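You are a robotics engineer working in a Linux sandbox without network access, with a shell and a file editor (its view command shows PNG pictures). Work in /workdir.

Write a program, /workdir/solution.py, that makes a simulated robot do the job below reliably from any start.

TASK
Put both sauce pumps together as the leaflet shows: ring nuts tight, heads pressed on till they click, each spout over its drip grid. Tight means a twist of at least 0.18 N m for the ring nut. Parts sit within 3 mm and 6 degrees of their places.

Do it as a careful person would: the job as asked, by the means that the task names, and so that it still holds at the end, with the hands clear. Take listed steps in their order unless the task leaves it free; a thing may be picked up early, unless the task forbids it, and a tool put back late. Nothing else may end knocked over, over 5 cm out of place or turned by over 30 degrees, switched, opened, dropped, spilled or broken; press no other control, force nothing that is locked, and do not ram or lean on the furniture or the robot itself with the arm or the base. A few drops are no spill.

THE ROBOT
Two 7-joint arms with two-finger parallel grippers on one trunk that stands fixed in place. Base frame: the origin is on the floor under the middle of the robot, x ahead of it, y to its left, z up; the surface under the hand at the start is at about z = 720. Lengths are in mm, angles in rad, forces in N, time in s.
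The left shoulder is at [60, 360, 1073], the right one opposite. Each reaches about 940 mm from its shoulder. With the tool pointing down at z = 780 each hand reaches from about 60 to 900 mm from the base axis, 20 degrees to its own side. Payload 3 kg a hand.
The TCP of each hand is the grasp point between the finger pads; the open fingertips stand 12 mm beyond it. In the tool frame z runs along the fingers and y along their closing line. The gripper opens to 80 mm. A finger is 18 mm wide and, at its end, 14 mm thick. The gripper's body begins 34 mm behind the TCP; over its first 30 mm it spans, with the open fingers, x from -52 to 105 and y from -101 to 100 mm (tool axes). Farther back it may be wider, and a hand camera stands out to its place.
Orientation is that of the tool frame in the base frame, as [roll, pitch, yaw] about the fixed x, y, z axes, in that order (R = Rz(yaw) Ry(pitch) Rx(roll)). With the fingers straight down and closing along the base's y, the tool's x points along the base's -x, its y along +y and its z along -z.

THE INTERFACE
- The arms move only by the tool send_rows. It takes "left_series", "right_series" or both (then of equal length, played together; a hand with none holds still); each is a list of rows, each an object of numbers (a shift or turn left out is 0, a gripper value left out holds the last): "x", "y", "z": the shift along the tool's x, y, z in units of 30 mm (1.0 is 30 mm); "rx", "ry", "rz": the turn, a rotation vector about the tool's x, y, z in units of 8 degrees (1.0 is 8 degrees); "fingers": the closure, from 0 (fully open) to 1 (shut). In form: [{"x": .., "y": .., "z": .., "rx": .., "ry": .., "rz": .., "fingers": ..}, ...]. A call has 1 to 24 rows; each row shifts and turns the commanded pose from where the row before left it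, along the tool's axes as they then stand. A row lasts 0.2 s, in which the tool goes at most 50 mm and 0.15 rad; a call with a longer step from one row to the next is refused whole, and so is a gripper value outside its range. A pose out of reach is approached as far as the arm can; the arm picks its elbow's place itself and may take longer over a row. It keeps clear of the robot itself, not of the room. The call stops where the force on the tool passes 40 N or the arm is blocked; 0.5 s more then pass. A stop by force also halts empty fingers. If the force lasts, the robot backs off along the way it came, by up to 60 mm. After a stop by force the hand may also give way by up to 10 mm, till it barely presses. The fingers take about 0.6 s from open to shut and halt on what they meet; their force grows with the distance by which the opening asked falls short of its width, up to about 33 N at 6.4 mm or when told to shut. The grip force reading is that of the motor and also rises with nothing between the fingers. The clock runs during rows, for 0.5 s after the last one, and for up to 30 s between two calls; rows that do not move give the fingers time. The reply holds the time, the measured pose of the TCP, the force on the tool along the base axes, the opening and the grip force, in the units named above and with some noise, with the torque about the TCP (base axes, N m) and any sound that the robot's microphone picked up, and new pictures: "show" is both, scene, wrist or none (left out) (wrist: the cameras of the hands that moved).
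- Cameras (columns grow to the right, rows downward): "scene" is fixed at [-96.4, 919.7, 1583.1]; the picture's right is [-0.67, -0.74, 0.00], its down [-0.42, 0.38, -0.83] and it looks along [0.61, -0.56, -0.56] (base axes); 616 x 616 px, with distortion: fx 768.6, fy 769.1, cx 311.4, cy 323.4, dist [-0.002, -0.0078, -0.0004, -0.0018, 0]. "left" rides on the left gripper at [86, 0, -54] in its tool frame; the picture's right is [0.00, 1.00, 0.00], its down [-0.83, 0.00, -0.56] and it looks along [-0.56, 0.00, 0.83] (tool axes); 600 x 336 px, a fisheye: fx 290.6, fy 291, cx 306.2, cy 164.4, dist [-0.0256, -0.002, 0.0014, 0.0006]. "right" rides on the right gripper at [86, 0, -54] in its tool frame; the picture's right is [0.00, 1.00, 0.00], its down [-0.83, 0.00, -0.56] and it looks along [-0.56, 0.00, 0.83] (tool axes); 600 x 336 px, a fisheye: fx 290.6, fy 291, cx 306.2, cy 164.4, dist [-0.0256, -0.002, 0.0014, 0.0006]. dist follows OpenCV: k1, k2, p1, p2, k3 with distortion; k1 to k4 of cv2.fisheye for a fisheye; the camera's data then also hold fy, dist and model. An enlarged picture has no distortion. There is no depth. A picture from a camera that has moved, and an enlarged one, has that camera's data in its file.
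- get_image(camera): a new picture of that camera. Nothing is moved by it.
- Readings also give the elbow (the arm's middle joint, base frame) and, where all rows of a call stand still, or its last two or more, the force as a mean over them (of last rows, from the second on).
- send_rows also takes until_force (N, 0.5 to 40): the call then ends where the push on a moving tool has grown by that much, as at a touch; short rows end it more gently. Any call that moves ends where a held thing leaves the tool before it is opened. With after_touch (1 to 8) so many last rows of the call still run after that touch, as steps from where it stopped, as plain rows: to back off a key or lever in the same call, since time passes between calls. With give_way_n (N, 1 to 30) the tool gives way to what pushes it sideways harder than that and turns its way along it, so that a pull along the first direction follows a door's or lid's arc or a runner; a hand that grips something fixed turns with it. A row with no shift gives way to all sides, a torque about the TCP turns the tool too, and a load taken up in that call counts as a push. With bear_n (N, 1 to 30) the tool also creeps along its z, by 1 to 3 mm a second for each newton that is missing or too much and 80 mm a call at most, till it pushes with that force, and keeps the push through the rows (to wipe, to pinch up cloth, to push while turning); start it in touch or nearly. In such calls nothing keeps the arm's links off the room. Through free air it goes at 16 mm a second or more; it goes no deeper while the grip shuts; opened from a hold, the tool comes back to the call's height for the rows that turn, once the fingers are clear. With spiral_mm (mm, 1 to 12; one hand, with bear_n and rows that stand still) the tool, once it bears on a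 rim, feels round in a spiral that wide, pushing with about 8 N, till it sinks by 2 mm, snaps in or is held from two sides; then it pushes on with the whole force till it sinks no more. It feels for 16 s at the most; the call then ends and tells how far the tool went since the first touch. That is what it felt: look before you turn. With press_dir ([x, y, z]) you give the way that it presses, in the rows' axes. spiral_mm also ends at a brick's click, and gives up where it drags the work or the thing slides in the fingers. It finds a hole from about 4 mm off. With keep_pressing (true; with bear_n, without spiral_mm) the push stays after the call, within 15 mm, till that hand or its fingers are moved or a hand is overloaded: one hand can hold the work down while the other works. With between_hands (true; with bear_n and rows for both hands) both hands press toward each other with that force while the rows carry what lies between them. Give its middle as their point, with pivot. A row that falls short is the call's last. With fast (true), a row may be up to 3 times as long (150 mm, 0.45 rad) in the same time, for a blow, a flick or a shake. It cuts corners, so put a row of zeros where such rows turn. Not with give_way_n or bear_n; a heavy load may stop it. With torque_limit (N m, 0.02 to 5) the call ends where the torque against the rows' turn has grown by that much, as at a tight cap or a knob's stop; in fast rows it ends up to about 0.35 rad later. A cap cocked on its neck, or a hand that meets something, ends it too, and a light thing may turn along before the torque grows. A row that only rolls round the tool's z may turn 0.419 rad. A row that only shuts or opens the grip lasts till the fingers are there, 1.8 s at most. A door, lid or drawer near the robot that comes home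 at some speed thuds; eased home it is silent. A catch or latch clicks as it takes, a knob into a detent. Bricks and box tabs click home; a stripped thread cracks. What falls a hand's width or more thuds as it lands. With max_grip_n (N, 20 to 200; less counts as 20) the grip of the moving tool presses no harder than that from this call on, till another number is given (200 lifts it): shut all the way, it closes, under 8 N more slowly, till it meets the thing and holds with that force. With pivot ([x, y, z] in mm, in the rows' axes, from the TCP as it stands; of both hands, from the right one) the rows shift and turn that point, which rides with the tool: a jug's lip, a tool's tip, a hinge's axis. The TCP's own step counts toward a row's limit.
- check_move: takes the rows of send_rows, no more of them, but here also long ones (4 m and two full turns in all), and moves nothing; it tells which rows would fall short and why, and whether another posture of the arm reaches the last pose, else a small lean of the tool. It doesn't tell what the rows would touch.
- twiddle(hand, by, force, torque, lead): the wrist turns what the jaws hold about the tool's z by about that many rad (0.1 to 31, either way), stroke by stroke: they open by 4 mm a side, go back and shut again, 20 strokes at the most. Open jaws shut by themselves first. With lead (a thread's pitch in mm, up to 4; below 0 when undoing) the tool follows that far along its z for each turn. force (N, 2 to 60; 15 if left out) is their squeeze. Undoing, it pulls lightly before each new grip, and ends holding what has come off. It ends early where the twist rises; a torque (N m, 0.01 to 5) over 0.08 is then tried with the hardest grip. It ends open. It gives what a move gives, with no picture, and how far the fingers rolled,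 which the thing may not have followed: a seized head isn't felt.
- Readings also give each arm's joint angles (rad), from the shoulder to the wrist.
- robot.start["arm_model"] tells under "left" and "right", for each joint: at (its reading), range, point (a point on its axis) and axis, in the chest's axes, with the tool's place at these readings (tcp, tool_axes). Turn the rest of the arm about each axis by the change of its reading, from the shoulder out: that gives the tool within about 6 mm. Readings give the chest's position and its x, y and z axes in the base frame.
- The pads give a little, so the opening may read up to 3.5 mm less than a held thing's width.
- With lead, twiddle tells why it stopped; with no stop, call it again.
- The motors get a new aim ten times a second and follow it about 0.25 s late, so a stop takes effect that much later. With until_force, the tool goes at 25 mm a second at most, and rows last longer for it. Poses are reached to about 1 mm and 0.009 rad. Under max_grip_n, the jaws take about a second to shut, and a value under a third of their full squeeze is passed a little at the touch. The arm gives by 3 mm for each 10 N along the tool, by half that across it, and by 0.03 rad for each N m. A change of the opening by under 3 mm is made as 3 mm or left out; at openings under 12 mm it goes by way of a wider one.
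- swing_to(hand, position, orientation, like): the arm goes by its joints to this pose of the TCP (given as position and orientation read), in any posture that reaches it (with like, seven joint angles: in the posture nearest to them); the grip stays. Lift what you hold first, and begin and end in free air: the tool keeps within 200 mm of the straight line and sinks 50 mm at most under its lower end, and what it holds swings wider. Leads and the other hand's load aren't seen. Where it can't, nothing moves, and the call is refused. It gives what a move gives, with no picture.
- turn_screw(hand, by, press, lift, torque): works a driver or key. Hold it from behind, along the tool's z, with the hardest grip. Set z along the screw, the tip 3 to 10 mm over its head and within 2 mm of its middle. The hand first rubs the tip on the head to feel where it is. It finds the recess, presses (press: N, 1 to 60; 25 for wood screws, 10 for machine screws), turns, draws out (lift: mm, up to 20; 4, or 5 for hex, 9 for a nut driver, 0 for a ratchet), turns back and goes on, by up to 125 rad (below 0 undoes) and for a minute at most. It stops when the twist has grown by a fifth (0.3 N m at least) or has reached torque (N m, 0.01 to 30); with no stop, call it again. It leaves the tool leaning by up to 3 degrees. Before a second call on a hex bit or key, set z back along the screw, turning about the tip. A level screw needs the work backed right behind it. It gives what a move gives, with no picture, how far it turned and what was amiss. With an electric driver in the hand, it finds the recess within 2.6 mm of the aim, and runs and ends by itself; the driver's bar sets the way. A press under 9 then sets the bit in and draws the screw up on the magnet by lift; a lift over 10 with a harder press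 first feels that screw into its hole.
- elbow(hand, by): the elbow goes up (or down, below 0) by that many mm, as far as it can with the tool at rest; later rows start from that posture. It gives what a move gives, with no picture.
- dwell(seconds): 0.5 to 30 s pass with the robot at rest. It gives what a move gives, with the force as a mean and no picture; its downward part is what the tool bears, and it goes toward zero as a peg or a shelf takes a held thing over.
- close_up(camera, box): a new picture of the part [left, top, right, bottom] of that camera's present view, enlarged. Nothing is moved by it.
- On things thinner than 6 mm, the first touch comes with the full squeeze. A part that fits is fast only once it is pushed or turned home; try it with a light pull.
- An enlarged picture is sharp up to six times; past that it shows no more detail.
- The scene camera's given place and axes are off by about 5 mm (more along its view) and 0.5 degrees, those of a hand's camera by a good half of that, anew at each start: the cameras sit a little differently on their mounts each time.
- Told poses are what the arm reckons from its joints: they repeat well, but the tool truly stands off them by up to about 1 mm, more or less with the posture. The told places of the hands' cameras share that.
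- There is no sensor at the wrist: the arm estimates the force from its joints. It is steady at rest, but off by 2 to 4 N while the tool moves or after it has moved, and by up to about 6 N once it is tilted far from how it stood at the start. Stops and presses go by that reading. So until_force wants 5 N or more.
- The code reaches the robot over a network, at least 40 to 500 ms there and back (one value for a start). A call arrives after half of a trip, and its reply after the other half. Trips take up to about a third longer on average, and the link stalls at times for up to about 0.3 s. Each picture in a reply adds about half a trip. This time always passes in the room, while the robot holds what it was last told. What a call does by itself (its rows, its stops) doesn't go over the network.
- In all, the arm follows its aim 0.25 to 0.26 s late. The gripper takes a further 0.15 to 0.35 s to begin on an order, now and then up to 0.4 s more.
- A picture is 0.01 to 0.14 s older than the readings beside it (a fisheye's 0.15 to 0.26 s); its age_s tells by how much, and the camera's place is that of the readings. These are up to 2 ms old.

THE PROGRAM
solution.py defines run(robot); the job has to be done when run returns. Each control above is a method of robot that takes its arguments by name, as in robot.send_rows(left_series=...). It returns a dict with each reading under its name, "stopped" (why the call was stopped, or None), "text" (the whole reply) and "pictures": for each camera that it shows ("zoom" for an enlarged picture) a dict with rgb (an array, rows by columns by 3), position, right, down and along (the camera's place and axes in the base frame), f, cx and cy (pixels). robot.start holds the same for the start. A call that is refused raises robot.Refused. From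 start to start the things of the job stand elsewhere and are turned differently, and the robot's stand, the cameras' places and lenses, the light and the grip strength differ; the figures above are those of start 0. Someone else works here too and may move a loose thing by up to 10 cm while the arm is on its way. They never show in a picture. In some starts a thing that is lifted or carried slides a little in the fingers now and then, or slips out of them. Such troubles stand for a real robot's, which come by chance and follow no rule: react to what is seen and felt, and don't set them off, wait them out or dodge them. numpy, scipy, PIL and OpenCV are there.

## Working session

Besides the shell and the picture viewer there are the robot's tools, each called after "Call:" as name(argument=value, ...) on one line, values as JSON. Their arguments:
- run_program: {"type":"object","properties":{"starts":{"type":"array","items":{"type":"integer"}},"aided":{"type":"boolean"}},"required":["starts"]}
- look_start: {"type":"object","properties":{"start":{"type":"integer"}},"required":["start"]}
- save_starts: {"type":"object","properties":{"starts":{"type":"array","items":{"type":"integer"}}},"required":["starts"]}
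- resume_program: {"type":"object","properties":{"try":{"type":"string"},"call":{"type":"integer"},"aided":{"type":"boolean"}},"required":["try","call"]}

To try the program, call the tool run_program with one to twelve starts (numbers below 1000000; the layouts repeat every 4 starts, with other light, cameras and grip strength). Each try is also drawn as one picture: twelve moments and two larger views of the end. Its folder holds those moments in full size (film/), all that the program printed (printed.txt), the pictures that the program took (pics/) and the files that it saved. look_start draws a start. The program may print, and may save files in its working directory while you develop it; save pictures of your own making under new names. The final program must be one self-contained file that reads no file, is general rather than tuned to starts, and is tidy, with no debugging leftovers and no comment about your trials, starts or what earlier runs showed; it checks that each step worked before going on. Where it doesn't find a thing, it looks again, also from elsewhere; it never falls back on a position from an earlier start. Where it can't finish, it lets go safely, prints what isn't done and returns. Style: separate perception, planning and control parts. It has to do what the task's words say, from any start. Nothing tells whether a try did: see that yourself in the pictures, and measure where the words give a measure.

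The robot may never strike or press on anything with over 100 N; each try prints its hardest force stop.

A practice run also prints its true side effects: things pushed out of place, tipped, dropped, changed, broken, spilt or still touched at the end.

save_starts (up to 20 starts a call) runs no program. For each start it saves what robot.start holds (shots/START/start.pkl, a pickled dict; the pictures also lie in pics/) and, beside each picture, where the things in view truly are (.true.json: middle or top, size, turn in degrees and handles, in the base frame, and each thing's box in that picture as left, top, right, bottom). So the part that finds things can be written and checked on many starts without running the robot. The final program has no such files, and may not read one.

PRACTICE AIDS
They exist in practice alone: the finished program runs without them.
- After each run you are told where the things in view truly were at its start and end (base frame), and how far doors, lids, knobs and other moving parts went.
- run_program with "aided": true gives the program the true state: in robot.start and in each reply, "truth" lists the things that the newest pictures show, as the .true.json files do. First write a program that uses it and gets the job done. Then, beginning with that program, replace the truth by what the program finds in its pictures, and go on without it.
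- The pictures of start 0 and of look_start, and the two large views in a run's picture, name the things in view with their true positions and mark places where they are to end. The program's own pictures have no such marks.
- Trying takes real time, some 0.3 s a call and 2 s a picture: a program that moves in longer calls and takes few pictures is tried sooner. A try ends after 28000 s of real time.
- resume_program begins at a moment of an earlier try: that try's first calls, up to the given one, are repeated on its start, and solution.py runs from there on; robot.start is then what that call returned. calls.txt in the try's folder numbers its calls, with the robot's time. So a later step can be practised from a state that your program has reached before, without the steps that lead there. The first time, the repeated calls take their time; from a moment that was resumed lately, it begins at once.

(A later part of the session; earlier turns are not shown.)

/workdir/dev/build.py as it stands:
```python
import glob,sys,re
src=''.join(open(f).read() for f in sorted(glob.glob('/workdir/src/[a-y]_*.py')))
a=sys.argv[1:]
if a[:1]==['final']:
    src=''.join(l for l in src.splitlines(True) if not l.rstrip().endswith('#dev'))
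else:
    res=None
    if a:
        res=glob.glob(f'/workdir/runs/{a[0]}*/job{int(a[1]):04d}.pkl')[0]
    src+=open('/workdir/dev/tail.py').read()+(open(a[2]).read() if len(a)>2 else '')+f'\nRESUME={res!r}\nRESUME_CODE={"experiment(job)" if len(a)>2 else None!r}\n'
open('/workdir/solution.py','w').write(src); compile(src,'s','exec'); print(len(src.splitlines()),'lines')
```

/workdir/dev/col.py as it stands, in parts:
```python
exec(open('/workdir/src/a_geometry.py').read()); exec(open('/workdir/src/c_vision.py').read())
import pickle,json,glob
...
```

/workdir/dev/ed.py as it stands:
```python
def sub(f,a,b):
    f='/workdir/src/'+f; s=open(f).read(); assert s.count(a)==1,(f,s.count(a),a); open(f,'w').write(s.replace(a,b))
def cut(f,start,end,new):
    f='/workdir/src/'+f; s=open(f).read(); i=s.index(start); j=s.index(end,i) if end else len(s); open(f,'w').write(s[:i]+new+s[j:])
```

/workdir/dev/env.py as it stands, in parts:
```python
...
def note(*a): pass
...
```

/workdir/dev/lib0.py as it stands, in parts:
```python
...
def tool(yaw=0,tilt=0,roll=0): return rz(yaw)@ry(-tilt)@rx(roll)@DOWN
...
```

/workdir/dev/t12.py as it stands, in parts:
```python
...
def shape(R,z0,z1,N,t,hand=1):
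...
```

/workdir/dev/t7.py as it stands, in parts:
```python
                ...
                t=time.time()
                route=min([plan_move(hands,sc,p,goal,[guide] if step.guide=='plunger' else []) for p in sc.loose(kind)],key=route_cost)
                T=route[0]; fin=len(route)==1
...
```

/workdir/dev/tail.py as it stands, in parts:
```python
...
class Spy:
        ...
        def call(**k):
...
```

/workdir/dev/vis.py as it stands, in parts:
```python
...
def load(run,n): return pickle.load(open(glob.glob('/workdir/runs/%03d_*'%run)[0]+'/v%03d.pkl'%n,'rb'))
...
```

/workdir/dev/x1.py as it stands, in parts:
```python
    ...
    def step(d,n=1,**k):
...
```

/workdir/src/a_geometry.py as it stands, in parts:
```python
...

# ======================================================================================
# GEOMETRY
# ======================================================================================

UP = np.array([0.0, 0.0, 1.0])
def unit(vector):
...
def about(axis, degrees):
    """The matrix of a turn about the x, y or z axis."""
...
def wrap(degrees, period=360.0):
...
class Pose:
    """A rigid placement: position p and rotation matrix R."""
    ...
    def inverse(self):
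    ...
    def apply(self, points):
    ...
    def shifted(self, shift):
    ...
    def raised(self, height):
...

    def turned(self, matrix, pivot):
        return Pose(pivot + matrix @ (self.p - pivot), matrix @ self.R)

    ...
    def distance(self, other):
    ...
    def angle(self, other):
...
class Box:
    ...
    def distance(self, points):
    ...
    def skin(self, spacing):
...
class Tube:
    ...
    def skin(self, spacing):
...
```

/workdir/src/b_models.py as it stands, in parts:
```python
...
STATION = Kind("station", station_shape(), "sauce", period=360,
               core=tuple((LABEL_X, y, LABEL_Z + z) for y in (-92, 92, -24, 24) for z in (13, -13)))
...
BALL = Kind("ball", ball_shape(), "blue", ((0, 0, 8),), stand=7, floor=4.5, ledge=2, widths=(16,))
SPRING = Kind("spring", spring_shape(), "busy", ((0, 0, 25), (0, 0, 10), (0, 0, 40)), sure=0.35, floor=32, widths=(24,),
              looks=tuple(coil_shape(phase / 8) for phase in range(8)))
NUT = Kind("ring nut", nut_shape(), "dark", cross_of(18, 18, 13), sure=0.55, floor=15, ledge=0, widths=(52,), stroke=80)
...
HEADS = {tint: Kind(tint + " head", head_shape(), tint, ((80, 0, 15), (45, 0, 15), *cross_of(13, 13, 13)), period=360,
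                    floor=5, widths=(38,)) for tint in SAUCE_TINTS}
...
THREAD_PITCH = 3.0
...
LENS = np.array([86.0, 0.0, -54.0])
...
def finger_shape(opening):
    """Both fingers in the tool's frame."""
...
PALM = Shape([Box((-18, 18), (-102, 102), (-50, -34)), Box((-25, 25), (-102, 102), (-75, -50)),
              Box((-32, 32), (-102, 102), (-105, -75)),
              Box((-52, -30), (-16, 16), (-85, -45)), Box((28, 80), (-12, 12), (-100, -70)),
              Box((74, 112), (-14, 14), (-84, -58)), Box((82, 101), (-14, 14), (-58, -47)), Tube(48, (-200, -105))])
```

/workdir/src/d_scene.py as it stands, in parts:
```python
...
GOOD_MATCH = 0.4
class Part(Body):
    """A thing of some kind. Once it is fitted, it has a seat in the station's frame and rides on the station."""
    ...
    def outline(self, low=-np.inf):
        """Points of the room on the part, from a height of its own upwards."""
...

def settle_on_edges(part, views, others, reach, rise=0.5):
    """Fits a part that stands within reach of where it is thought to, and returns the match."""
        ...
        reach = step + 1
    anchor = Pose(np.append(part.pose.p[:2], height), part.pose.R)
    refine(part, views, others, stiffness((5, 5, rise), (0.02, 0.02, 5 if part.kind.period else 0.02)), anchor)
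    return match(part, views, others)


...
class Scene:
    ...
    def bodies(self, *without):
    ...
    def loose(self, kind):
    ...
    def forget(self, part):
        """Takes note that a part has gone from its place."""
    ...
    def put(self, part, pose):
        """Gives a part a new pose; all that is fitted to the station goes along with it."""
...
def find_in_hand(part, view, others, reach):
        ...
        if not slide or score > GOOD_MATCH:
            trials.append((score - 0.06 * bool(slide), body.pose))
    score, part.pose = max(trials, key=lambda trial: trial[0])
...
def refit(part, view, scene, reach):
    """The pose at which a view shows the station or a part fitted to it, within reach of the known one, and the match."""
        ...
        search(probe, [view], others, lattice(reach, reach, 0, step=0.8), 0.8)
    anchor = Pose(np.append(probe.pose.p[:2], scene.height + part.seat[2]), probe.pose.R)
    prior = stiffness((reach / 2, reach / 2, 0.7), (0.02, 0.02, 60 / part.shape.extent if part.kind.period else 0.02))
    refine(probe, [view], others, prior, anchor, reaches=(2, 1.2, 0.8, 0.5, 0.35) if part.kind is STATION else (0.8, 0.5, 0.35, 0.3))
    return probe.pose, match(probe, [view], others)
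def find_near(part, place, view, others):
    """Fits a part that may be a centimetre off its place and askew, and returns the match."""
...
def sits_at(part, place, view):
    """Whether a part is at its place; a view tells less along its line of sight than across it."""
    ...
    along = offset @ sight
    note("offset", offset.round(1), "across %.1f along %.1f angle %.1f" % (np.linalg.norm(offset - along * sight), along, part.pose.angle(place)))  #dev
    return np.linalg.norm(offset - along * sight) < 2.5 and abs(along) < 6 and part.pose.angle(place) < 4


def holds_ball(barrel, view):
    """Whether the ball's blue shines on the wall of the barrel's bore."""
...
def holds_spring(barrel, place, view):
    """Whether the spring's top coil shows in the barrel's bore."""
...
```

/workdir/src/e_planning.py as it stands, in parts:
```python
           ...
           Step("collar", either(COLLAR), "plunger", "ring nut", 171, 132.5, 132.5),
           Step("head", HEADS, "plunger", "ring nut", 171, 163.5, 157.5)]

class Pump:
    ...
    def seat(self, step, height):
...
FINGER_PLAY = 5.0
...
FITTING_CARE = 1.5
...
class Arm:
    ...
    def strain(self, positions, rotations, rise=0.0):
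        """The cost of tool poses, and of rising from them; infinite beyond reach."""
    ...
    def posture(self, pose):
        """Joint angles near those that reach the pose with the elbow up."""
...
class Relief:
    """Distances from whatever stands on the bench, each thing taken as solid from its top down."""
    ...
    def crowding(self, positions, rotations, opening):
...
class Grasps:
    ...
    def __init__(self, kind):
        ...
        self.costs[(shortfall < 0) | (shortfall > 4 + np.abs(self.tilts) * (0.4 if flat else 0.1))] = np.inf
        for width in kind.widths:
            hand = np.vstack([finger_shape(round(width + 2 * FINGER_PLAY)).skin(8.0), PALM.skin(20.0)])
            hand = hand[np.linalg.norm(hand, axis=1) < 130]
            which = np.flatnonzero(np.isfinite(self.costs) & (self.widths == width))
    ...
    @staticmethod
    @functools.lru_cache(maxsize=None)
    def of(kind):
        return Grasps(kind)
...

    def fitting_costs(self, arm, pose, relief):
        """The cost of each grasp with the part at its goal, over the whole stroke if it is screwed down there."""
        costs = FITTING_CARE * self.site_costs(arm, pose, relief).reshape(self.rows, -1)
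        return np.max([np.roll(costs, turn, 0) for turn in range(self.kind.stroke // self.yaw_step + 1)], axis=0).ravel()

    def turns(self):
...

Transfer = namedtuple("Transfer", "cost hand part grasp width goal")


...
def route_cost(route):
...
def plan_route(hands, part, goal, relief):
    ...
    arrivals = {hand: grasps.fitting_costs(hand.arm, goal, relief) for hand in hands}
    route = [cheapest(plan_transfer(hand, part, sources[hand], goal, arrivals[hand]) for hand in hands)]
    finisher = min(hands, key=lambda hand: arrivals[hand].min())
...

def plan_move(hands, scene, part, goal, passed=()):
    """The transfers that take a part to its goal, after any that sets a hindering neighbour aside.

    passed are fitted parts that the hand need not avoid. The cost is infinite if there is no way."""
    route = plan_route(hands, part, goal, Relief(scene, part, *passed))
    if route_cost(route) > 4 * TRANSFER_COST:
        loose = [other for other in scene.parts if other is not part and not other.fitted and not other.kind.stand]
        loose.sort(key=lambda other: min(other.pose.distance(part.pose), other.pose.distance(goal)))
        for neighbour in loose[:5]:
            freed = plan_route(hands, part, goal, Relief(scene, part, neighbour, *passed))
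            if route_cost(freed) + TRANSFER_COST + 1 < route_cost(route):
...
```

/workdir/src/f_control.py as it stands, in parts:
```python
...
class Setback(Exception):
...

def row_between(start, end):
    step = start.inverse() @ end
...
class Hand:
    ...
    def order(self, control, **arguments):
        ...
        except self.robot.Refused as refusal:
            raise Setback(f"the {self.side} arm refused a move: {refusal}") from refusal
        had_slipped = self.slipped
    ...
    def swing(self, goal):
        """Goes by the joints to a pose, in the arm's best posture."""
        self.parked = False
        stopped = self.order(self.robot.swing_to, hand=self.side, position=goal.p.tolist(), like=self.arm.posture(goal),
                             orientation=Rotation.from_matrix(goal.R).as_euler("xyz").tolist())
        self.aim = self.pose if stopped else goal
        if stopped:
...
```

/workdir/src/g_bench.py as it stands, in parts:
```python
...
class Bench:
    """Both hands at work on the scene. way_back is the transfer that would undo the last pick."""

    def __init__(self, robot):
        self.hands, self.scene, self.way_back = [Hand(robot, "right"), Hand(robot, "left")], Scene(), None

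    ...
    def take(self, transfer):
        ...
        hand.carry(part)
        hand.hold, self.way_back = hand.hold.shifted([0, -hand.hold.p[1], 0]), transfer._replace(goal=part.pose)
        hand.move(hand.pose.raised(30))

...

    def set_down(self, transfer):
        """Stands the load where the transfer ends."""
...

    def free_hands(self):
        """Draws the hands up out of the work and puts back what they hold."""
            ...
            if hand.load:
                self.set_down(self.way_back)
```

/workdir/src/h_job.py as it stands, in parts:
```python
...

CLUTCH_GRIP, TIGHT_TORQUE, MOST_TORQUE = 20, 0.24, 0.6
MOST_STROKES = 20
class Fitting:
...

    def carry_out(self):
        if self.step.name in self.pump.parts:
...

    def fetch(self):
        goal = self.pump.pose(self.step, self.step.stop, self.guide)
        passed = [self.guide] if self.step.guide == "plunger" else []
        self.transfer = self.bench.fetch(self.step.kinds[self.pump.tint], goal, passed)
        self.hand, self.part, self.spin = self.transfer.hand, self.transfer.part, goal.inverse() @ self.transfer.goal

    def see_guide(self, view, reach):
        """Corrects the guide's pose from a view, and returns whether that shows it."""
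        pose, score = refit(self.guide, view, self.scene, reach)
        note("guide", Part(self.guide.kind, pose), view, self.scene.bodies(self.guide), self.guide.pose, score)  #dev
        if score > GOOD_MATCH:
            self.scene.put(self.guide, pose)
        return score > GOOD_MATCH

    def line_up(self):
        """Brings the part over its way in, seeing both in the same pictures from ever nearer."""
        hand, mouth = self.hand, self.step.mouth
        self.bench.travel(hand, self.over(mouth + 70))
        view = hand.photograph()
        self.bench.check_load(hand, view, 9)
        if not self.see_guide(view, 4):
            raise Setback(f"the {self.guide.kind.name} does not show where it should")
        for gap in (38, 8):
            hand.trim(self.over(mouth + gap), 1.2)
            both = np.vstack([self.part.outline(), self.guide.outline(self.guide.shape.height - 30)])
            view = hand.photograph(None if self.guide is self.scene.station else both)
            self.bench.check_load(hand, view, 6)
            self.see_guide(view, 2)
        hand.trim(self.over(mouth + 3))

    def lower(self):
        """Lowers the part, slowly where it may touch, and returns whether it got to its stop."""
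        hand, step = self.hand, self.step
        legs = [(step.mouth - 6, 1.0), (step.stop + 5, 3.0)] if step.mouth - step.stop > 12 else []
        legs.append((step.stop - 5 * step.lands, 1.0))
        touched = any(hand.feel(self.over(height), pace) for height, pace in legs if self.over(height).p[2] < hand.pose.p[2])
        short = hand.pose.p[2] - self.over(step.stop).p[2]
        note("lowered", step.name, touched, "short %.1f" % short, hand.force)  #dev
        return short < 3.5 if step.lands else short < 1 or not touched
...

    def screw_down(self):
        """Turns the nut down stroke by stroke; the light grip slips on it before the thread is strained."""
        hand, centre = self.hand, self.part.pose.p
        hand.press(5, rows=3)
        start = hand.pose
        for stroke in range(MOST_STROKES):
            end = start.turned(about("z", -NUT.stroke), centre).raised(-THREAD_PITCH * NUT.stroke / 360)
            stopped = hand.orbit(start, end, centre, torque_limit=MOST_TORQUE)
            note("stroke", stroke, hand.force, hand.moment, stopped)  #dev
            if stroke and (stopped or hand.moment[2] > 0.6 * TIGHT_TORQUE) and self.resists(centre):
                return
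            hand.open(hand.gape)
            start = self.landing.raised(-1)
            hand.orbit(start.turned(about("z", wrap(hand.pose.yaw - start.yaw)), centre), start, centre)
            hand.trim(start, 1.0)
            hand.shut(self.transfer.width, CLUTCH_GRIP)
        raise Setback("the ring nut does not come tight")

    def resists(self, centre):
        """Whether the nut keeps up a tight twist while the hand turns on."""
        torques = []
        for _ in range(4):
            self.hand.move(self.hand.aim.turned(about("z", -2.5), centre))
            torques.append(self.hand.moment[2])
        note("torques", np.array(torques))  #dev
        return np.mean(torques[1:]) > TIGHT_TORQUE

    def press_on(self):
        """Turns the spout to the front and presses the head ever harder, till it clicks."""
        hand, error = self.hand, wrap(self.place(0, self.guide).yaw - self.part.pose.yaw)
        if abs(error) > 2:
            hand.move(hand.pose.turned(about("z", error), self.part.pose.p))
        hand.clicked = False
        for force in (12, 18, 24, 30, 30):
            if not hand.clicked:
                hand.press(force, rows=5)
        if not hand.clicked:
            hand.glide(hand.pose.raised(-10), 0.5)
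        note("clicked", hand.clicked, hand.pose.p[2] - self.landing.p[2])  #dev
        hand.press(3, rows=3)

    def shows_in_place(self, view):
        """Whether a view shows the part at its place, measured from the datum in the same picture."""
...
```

```bash
cd /workdir/dev && cat > e1.py <<'E'
from ed import *
sub('d_scene.py','score - 0.06 * bool(slide)','score - 0.1 * bool(slide)')
sub('d_scene.py','''    note("offset", offset.round(1), "across %.1f along %.1f angle %.1f" % (np.linalg.norm(offset - along * sight), along, part.pose.angle(place)))  #dev
    return np.linalg.norm(offset - along * sight) < 2.5 and abs(along) < 6 and part.pose.angle(place) < 4
''','''    note("offset", offset.round(1), "across %.1f along %.1f yaw %.1f lean %.1f" % (np.linalg.norm(offset - along * sight), along, wrap(part.pose.yaw - place.yaw), part.pose.lean))  #dev
    straight = abs(wrap(part.pose.yaw - place.yaw)) < 3 and part.pose.lean < 4
    return straight and np.linalg.norm(offset - along * sight) < 2.5 and abs(along) < 6
''')
sub('a_geometry.py','''    def turned(self, matrix, pivot):''','''    def at_height(self, height):
        return self.raised(height - self.p[2])

    def turned(self, matrix, pivot):''')
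sub('d_scene.py','''    anchor = Pose(np.append(part.pose.p[:2], height), part.pose.R)
    refine(part, views, others, stiffness((5, 5, rise), (0.02, 0.02, 5 if part.kind.period else 0.02)), anchor)
    return match(part, views, others)
''','''    refine(part, views, others, stiffness((5, 5, 0.5), (0.02, 0.02, 5 if part.kind.period else 0.02)))
    score = match(part, views, others)
    part.pose = part.pose.at_height(height)
    return score
''')
sub('d_scene.py','def settle_on_edges(part, views, others, reach, rise=0.5):','def settle_on_edges(part, views, others, reach):')
sub('d_scene.py','''    anchor = Pose(np.append(probe.pose.p[:2], scene.height + part.seat[2]), probe.pose.R)
''','')
sub('d_scene.py','refine(probe, [view], others, prior, anchor, reaches=','refine(probe, [view], others, prior, reaches=')
sub('e_planning.py','''        for width in kind.widths:
            hand = np.vstack([finger_shape(round(width + 2 * FINGER_PLAY)).skin(8.0), PALM.skin(20.0)])
''','''        for width in kind.widths:
            hand = np.vstack([finger_shape(round(width + 2 * play)).skin(8.0) for play in (2, FINGER_PLAY)] + [PALM.skin(20.0)])
''')
sub('e_planning.py','''    def fitting_costs(self, arm, pose, relief):
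        """The cost of each grasp with the part at its goal, over the whole stroke if it is screwed down there."""
        costs = FITTING_CARE * self.site_costs(arm, pose, relief).reshape(self.rows, -1)
        return np.max([np.roll(costs, turn, 0) for turn in range(self.kind.stroke // self.yaw_step + 1)], axis=0).ravel()
''','''    def blindness(self):
        """The cost of each grasp for having what is under the part at the picture's border, or behind the part."""
        lenses = self.positions + self.rotations @ LENS
        sights = np.einsum("ni,nij->nj", -8 * UP - lenses, self.rotations)
        angles = np.degrees(np.arctan2(-sights[:, 0], sights[:, 2]))
        aside = np.hypot(lenses[:, 0], lenses[:, 1]) - self.kind.shape.skin()[:, 1].max()
        return (np.maximum(20 - angles, 0) / 4) ** 2 + (np.maximum(35 - aside, 0) / 10) ** 2

    def fitting_costs(self, arm, goal, relief):
        """The cost of each grasp with the part at its goal, over the whole stroke if it is screwed down there."""
        costs = FITTING_CARE * self.site_costs(arm, goal.pose, relief).reshape(self.rows, -1)
        costs = np.max([np.roll(costs, turn, 0) for turn in range(self.kind.stroke // self.yaw_step + 1)], axis=0).ravel()
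        for attitude in goal.failed:
            costs += 3 * np.exp((np.einsum("nij,ij->n", goal.pose.R @ self.rotations, attitude) - 3) / 0.15)
        return costs + self.blindness()
''')
sub('e_planning.py','''Transfer = namedtuple("Transfer", "cost hand part grasp width goal")
''','''# Where a part is to go, the fitted parts that the hand need not avoid, and the tool's rotations that have failed there.
Goal = namedtuple("Goal", "pose passed failed")
Transfer = namedtuple("Transfer", "cost hand part grasp width goal")
''')
sub('e_planning.py','plan_transfer(hand, part, sources[hand], goal, arrivals[hand])','plan_transfer(hand, part, sources[hand], goal.pose, arrivals[hand])')
sub('e_planning.py','''def plan_move(hands, scene, part, goal, passed=()):
    """The transfers that take a part to its goal, after any that sets a hindering neighbour aside.

    passed are fitted parts that the hand need not avoid. The cost is infinite if there is no way."""
    route = plan_route(hands, part, goal, Relief(scene, part, *passed))
''','''def plan_move(hands, scene, part, goal):
    """The transfers that take a part to its goal, after any that sets a hindering neighbour aside.

    Their cost is infinite if there is no way."""
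    route = plan_route(hands, part, goal, Relief(scene, part, *goal.passed))
''')
sub('e_planning.py','other.pose.distance(goal)))','other.pose.distance(goal.pose)))')
sub('e_planning.py','Relief(scene, part, neighbour, *passed))','Relief(scene, part, neighbour, *goal.passed))')
sub('e_planning.py','''@functools.lru_cache(maxsize=None)
def looking_poses():''','''def hand_cost(hand, tool, relief):
    """The cost of one pose of a hand that is about to let go."""
    return float(hand.arm.strain(tool.p, tool.R, rise=60) + relief.crowding(tool.p[None], tool.R[None], hand.gape)[0])


def plan_put_back(hand, scene, origin):
    """Where to stand the load as it now lies in the hand: where it came from, or on a free spot."""
    kind, relief = hand.load.kind, Relief(scene, hand.load)
    spots = [origin] + ([] if kind.stand else free_spots(kind, relief, 6))
    goals = [spot @ Pose(R=about("z", yaw)) for spot in spots for yaw in range(0, 360, kind.period or 20)]
    return min(goals, key=lambda goal: hand_cost(hand, hand.holding(goal), relief) + goal.distance(origin) / 100
               + goal.angle(origin) / 100)


@functools.lru_cache(maxsize=None)
def looking_poses():''')
sub('e_planning.py','171, 163.5, 157.5)','171, 165.5, 157.5)')

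sub('f_control.py','''def row_between(start, end):''','''class Refusal(Setback):
    """The robot has refused a call."""


def row_between(start, end):''')
sub('f_control.py','raise Setback(f"the {self.side} arm refused','raise Refusal(f"the {self.side} arm refused')
sub('f_control.py','''        """Goes by the joints to a pose, in the arm's best posture."""
        self.parked = False
        stopped = self.order(self.robot.swing_to, hand=self.side, position=goal.p.tolist(), like=self.arm.posture(goal),
                             orientation=Rotation.from_matrix(goal.R).as_euler("xyz").tolist())
''','''        """Goes by the joints to a pose, in the arm's best posture; straight, if the joints have no way."""
        self.parked = False
        try:
            stopped = self.order(self.robot.swing_to, hand=self.side, position=goal.p.tolist(), like=self.arm.posture(goal),
                                 orientation=Rotation.from_matrix(goal.R).as_euler("xyz").tolist())
        except Refusal:
            return self.move(goal)
''')

sub('g_bench.py','''    """Both hands at work on the scene. way_back is the transfer that would undo the last pick."""''','''    """Both hands at work on the scene. origin is where the last part was picked up."""''')
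sub('g_bench.py','self.hands, self.scene, self.way_back =','self.hands, self.scene, self.origin =')
sub('g_bench.py','''        hand.hold, self.way_back = hand.hold.shifted([0, -hand.hold.p[1], 0]), transfer._replace(goal=part.pose)
''','''        hand.hold, self.origin = hand.hold.shifted([0, -hand.hold.p[1], 0]), part.pose
''')
cut('g_bench.py','    def set_down(self, transfer):','    def free_hands(self):','''    def set_down(self, hand, spot):
        """Stands the load on a spot."""
        part = hand.load
        self.travel(hand, hand.holding(spot.raised(25)))
        self.check_load(hand, hand.photograph(part.outline()), 9)
        hand.trim(hand.holding(spot.raised(6)), 0.7)
        hand.feel(hand.holding(spot.raised(-4)), 1.0)
        self.let_go(hand, part)
        part.pose = spot
        self.confirm(part, hand.photograph(part.outline()), 5)

    def fetch(self, kind, goal):
        """Takes up a part of that kind in a way that suits the goal, and returns that transfer."""
        for _ in range(5):
            routes = [plan_move(self.hands, self.scene, part, goal) for part in self.scene.loose(kind)]
            if not routes:
                raise Setback(f"no {kind.name} is to be seen")
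            route = min(routes, key=route_cost)
            note("route", route)  #dev
            if not np.isfinite(route_cost(route)):
                break
            self.take(route[0])
            if len(route) == 1:
                return route[0]
            self.set_down(route[0].hand, route[0].goal)
        raise Setback(f"there is no way to bring the {kind.name} to its place")

''')
sub('g_bench.py','self.set_down(self.way_back)','self.set_down(hand, plan_put_back(hand, self.scene, self.origin))')

cut('h_job.py','CLUTCH_GRIP, TIGHT_TORQUE','    def carry_out(self):','''CLUTCH_GRIP, TIGHT_TORQUE, MOST_TORQUE = 20, 0.24, 0.45
MOST_STROKES, TEST_TURN = 22, 4


class Fitting:
    """One step of the leaflet on one pump, from fetching the part to checking its place."""

    def __init__(self, bench, pump, step):
        self.bench, self.scene, self.pump, self.step = bench, bench.scene, pump, step
        self.guide, self.failed, self.fast = pump.parts[step.guide], [], False
        self.hand = self.part = self.transfer = self.spin = self.landing = None

''')
cut('h_job.py','    def fetch(self):','    def lower(self):','''    def fetch(self):
        passed = [self.guide] if self.step.guide == "plunger" else []
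        goal = Goal(self.pump.pose(self.step, self.step.stop, self.guide), passed, self.failed)
        self.transfer = self.bench.fetch(self.step.kinds[self.pump.tint], goal)
        self.hand, self.part, self.spin = self.transfer.hand, self.transfer.part, goal.pose.inverse() @ self.transfer.goal
        self.failed, self.fast = self.failed + [(self.transfer.goal @ self.transfer.grasp).R], False

    def see_guide(self, view, reach):
        """Corrects the guide's place from a view, and returns whether that shows it."""
        pose, score = refit(self.guide, view, self.scene, reach)
        note("guide", Part(self.guide.kind, pose), view, self.scene.bodies(self.guide), self.guide.pose, score, "exposure %.2f" % view.exposure(self.guide, self.scene.bodies()))  #dev
        if score > GOOD_MATCH:
            self.scene.put(self.guide, pose.at_height(self.guide.pose.p[2]))
        return score > GOOD_MATCH

    def line_up(self):
        """Brings the part over its way in, seeing both in the same pictures from ever nearer."""
        hand, mouth, seen = self.hand, self.step.mouth, False
        self.bench.travel(hand, self.over(mouth + 70))
        for gap in (70, 38, 8):
            hand.trim(self.over(mouth + gap), 1.2 if gap < 70 else 3)
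            both = np.vstack([self.part.outline(), self.guide.outline(self.guide.shape.height - 30)])
            view = hand.photograph(None if gap == 70 or self.guide is self.scene.station else both)
            self.bench.check_load(hand, view, 9 if gap == 70 else 6)
            seen |= self.see_guide(view, 2 if seen else 4)
            if gap < 70 and not seen:
                raise Setback(f"the {self.guide.kind.name} does not show where it should")
            self.check_room()
        hand.trim(self.over(mouth + 3))

    def check_room(self):
        """Makes sure that the hand can still take the part to its stop, if that has slid in the fingers."""
        slide, passed = self.hand.hold @ self.transfer.grasp, [self.guide] * (self.step.guide == "plunger")
        if slide.distance(Pose()) > 3 or slide.angle(Pose()) > 4:
            if hand_cost(self.hand, self.over(self.step.stop), Relief(self.scene, self.part, *passed)) == np.inf:
                raise Setback(f"the {self.part.kind.name} has slid too far in the fingers")

''')
cut('h_job.py','    def screw_down(self):','    def shows_in_place(self, view):','''    def screw_down(self):
        """Turns the nut down stroke by stroke, till it holds a tight twist twice in a row.

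        The light grip slips on the nut before the thread is strained."""
        hand, centre, turn = self.hand, self.part.pose.p, NUT.stroke
        hand.press(5, rows=3)
        start = hand.pose
        for _ in range(MOST_STROKES):
            tight = self.twist(start, turn, centre) > TIGHT_TORQUE
            if tight and turn == TEST_TURN:
                return
            start, turn = self.landing.raised(-1), TEST_TURN if tight else NUT.stroke
            hand.orbit(start.turned(about("z", wrap(hand.pose.yaw - start.yaw)), centre), start, centre)
            hand.trim(start, 1.0)
            hand.shut(self.transfer.width, CLUTCH_GRIP)
        raise Setback("the ring nut does not come tight")

    def twist(self, start, turn, centre):
        """Turns the nut on, lets it go, and returns by how much the torque on the hand fell then."""
        hand, end = self.hand, start.turned(about("z", -turn), centre).raised(-THREAD_PITCH * turn / 360)
        if hand.orbit(start, end, centre, torque_limit=MOST_TORQUE):
            hand.move(hand.pose.turned(about("z", -2.5), centre))
        torque = hand.moment[2]
        hand.open(hand.gape)
        note("twist", turn, "%.2f - %.2f" % (torque, hand.moment[2]))  #dev
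        return torque - hand.moment[2]

    def press_on(self):
        """Turns the spout to the front and presses the head ever harder, till it clicks."""
        hand, error = self.hand, wrap(self.place(0, self.guide).yaw - self.part.pose.yaw)
        if abs(error) > 2:
            hand.move(hand.pose.turned(about("z", error), self.part.pose.p))
        hand.clicked = self.fast
        for force in (12, 18, 24, 30, 30):
            if not hand.clicked:
                hand.press(force, rows=5)
        if not hand.clicked:
            hand.glide(hand.pose.raised(-10), 0.5)
        note("clicked", hand.clicked, hand.pose.p[2] - self.landing.p[2])  #dev
        hand.press(3, rows=3)
        self.fast = hand.clicked
        if not self.fast:
            raise Setback("the head does not click")

''')
cut('h_job.py','    def shows_in_place(self, view):','''

# ======================================================================================
# THE JOB''','''    def review(self, view):
        """Whether a view shows the part, and whether at its place, measured from the datum in the same picture."""
        part, known = self.part, self.pump.parts[self.step.datum]
        datum = Part(known.kind, known.pose)
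        datum.seat, (datum.pose, score) = known.seat, refit(known, view, self.scene, 4)
        note("datum", datum, view, self.scene.bodies(known), known.pose, score)  #dev
        place = self.place(self.step.rest, datum if score > GOOD_MATCH else known)
        if part.kind in (BALL, SPRING):
            seen = score > GOOD_MATCH and (holds_ball(datum, view) if part.kind is BALL else holds_spring(datum, place, view))
            return seen, seen
        score = find_near(part, place, view, self.scene.bodies())
        note("review", part, view, self.scene.bodies(), place, score)  #dev
        return score > GOOD_MATCH, score > GOOD_MATCH and sits_at(part, place, view)

    def check(self):
        """Looks at the part, from several sides if need be. If it is amiss, the step is set up to be done again."""
        hand, part, datum, sights, found = self.hand, self.part, self.pump.parts[self.step.datum], [], None
        place, inside = self.place(self.step.rest, self.guide), part.kind in (BALL, SPRING)
        for span in (190, 150, 240):
            part.pose = place
            if inside:
                self.bench.look_at(hand, datum.pose.apply(80 * UP), slant=10 * (part.kind is SPRING), span=span - 40)
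            else:
                self.bench.look_at(hand, part.middle, slant=45, span=span + 50 * (datum.kind is STATION), avoid=sights)
            shown = datum.outline(80) if inside else np.vstack([part.outline(), datum.outline(datum.shape.height - 30)])
            view = hand.photograph(None if datum.kind is STATION else shown)
            seen, right = self.review(view)
            found, part.pose = part.pose if seen else found, place
            if right:
                return
            sights.append(unit(part.middle - view.camera.p))
        part.pose = found or place
        if not found or part.kind not in (NUT, *HEADS.values()):
            del self.pump.parts[self.step.name]
            part.seat = None
        if not found:
            self.scene.forget(part)
        raise Setback(f"the {part.kind.name} is not seen at its place")
''')
sub('../dev/t7.py',"plan_move(hands,sc,p,goal,[guide] if step.guide=='plunger' else [])","plan_move(hands,sc,p,Goal(goal,[guide] if step.guide=='plunger' else [],[]))")
E
python3 e1.py && (python3 t7.py 0 1 > t7a.txt 2>&1 & python3 t7.py 2 3 > t7b.txt 2>&1; wait; cat t7a.txt t7b.txt)
```

```text
0 p grid l c3.6/3.6 tilt 25 off 10 yaw 1 3 slack 298 208  1.1s
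0 p grid l c3.4/3.4 tilt -20 off 0 yaw -71 -177 slack 96 153  0.4s
0 barrel r c0.6/14.4 tilt 15 off 0 yaw 10 40 slack 38 206 SPOT [588.  12.] 12.3s
0 lid r c9.8/9.8 tilt 35 off 7 yaw 45 53 slack 11 17  0.3s
0 ng nut l c1.2/1.2 tilt 10 off 0 yaw -20 -7 slack 169 100  1.3s
0 ng nut l c2.5/2.5 tilt -0 off 0 yaw -50 -17 slack 32 33  0.5s
0 collar l c2.9/2.9 tilt 25 off 0 yaw 30 -17 slack 55 142  1.5s
0 collar l c2.9/2.9 tilt -15 off 0 yaw -90 -127 slack 38 49  0.6s
1 p grid l c3.2/3.2 tilt 30 off 5 yaw -11 -4 slack 275 188  0.5s
1 p grid l c3.7/3.7 tilt -15 off 5 yaw 3 176 slack 122 143  0.2s
1 lid r c7.2/11.8 tilt 30 off 0 yaw 48 15 slack 16 13 SPOT [612. 284.] 1.1s
1 lid l c0.7/0.7 tilt 10 off 0 yaw -5 6 slack 264 53  0.5s
1 barrel r c0.8/5.2 tilt 20 off 0 yaw 10 40 slack 39 202 SPOT [592.  36.] 4.1s
1 barrel l c0.4/0.4 tilt 10 off 0 yaw -30 -14 slack 215 72  2.3s
1 barrel l c8.0/12.5 tilt 50 off 7 yaw 20 -10 slack 11 349 SPOT [592. 264.] 2.0s
1 barrel l c0.5/0.5 tilt 10 off 0 yaw -10 -34 slack 296 55  0.5s
1 spring r c0.3/4.7 tilt 5 off 0 yaw 10 40 slack 56 135 SPOT [592.  64.] 3.4s
1 spring l c0.5/0.5 tilt 10 off 0 yaw -30 -14 slack 219 57  0.6s
1 ng nut l c1.3/1.3 tilt 10 off 0 yaw -20 -4 slack 139 72  0.9s
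1 ng nut l c2.8/2.8 tilt 5 off 0 yaw -50 6 slack 39 39  0.6s
1 d head l c2.2/2.2 tilt -10 off 0 yaw -28 -144 slack 80 62  0.3s
2 p grid l c3.3/3.3 tilt 30 off 5 yaw -1 -14 slack 315 147  1.1s
2 p grid l c3.8/3.8 tilt 25 off 10 yaw 1 -14 slack 230 148  0.4s
2 lid l c3.4/3.4 tilt 25 off 0 yaw -34 -44 slack 18 54  5.8s
2 barrel r c1.6/19.3 tilt 30 off 0 yaw 10 20 slack 31 311 SPOT [ 596. -164.] 4.1s
2 lid r c8.7/13.7 tilt -45 off 7 yaw -164 -70 slack 14 98 SPOT [632.  64.] 1.4s
2 lid l c1.0/1.0 tilt 15 off 0 yaw -30 -44 slack 193 40  0.5s
2 barrel l c2.0/2.0 tilt 20 off 4 yaw 20 -14 slack 29 65  0.4s
2 spring r c0.4/5.2 tilt 5 off 0 yaw 60 40 slack 70 144 SPOT [596.  44.] 4.2s
2 spring l c0.7/0.7 tilt 15 off 0 yaw -30 -14 slack 219 44  1.0s
2 spring l c5.0/5.0 tilt 35 off 7 yaw -30 -14 slack 14 102  0.4s
2 ng nut l c3.8/3.8 tilt 10 off 0 yaw -10 26 slack 183 23  1.0s
2 ng nut l c3.5/3.5 tilt 10 off 0 yaw -30 16 slack 53 27  0.4s
2 collar l c2.1/2.1 tilt 25 off 0 yaw 30 -4 slack 29 73  0.4s
2 d head l c2.9/2.9 tilt -20 off 0 yaw -20 -154 slack 53 49  0.8s
3 p grid l c3.3/3.3 tilt 30 off 5 yaw 26 -6 slack 268 160  0.6s
3 p grid l c4.0/4.0 tilt -15 off 5 yaw -83 174 slack 139 118  0.3s
3 lid l c5.2/5.2 tilt 20 off 0 yaw 41 -46 slack 17 56  4.4s
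3 barrel r c0.8/19.5 tilt 20 off 0 yaw 20 20 slack 38 238 SPOT [ 656. -168.] 4.0s
3 lid r c9.8/14.7 tilt -45 off 7 yaw -152 145 slack 12 137 SPOT [600.  44.] 1.3s
3 lid l c0.9/0.9 tilt 15 off 0 yaw -15 -36 slack 209 41  0.7s
3 barrel l c2.1/2.1 tilt 20 off 4 yaw 20 -6 slack 23 62  0.4s
3 spring l c4.4/4.4 tilt 40 off 4 yaw -30 -6 slack 16 116  3.8s
3 spring r c0.3/5.0 tilt 5 off 0 yaw 20 40 slack 48 166 SPOT [588.  16.] 3.4s
3 spring l c0.7/0.7 tilt 15 off 0 yaw -30 -16 slack 211 46  0.5s
3 ng nut l c3.4/3.4 tilt 5 off 4 yaw -20 24 slack 82 26  1.0s
3 ng nut l c3.8/3.8 tilt 10 off 0 yaw -10 24 slack 116 22  0.4s
```

```bash
cd /workdir && python3 dev/build.py
```

```text
2092 lines
```

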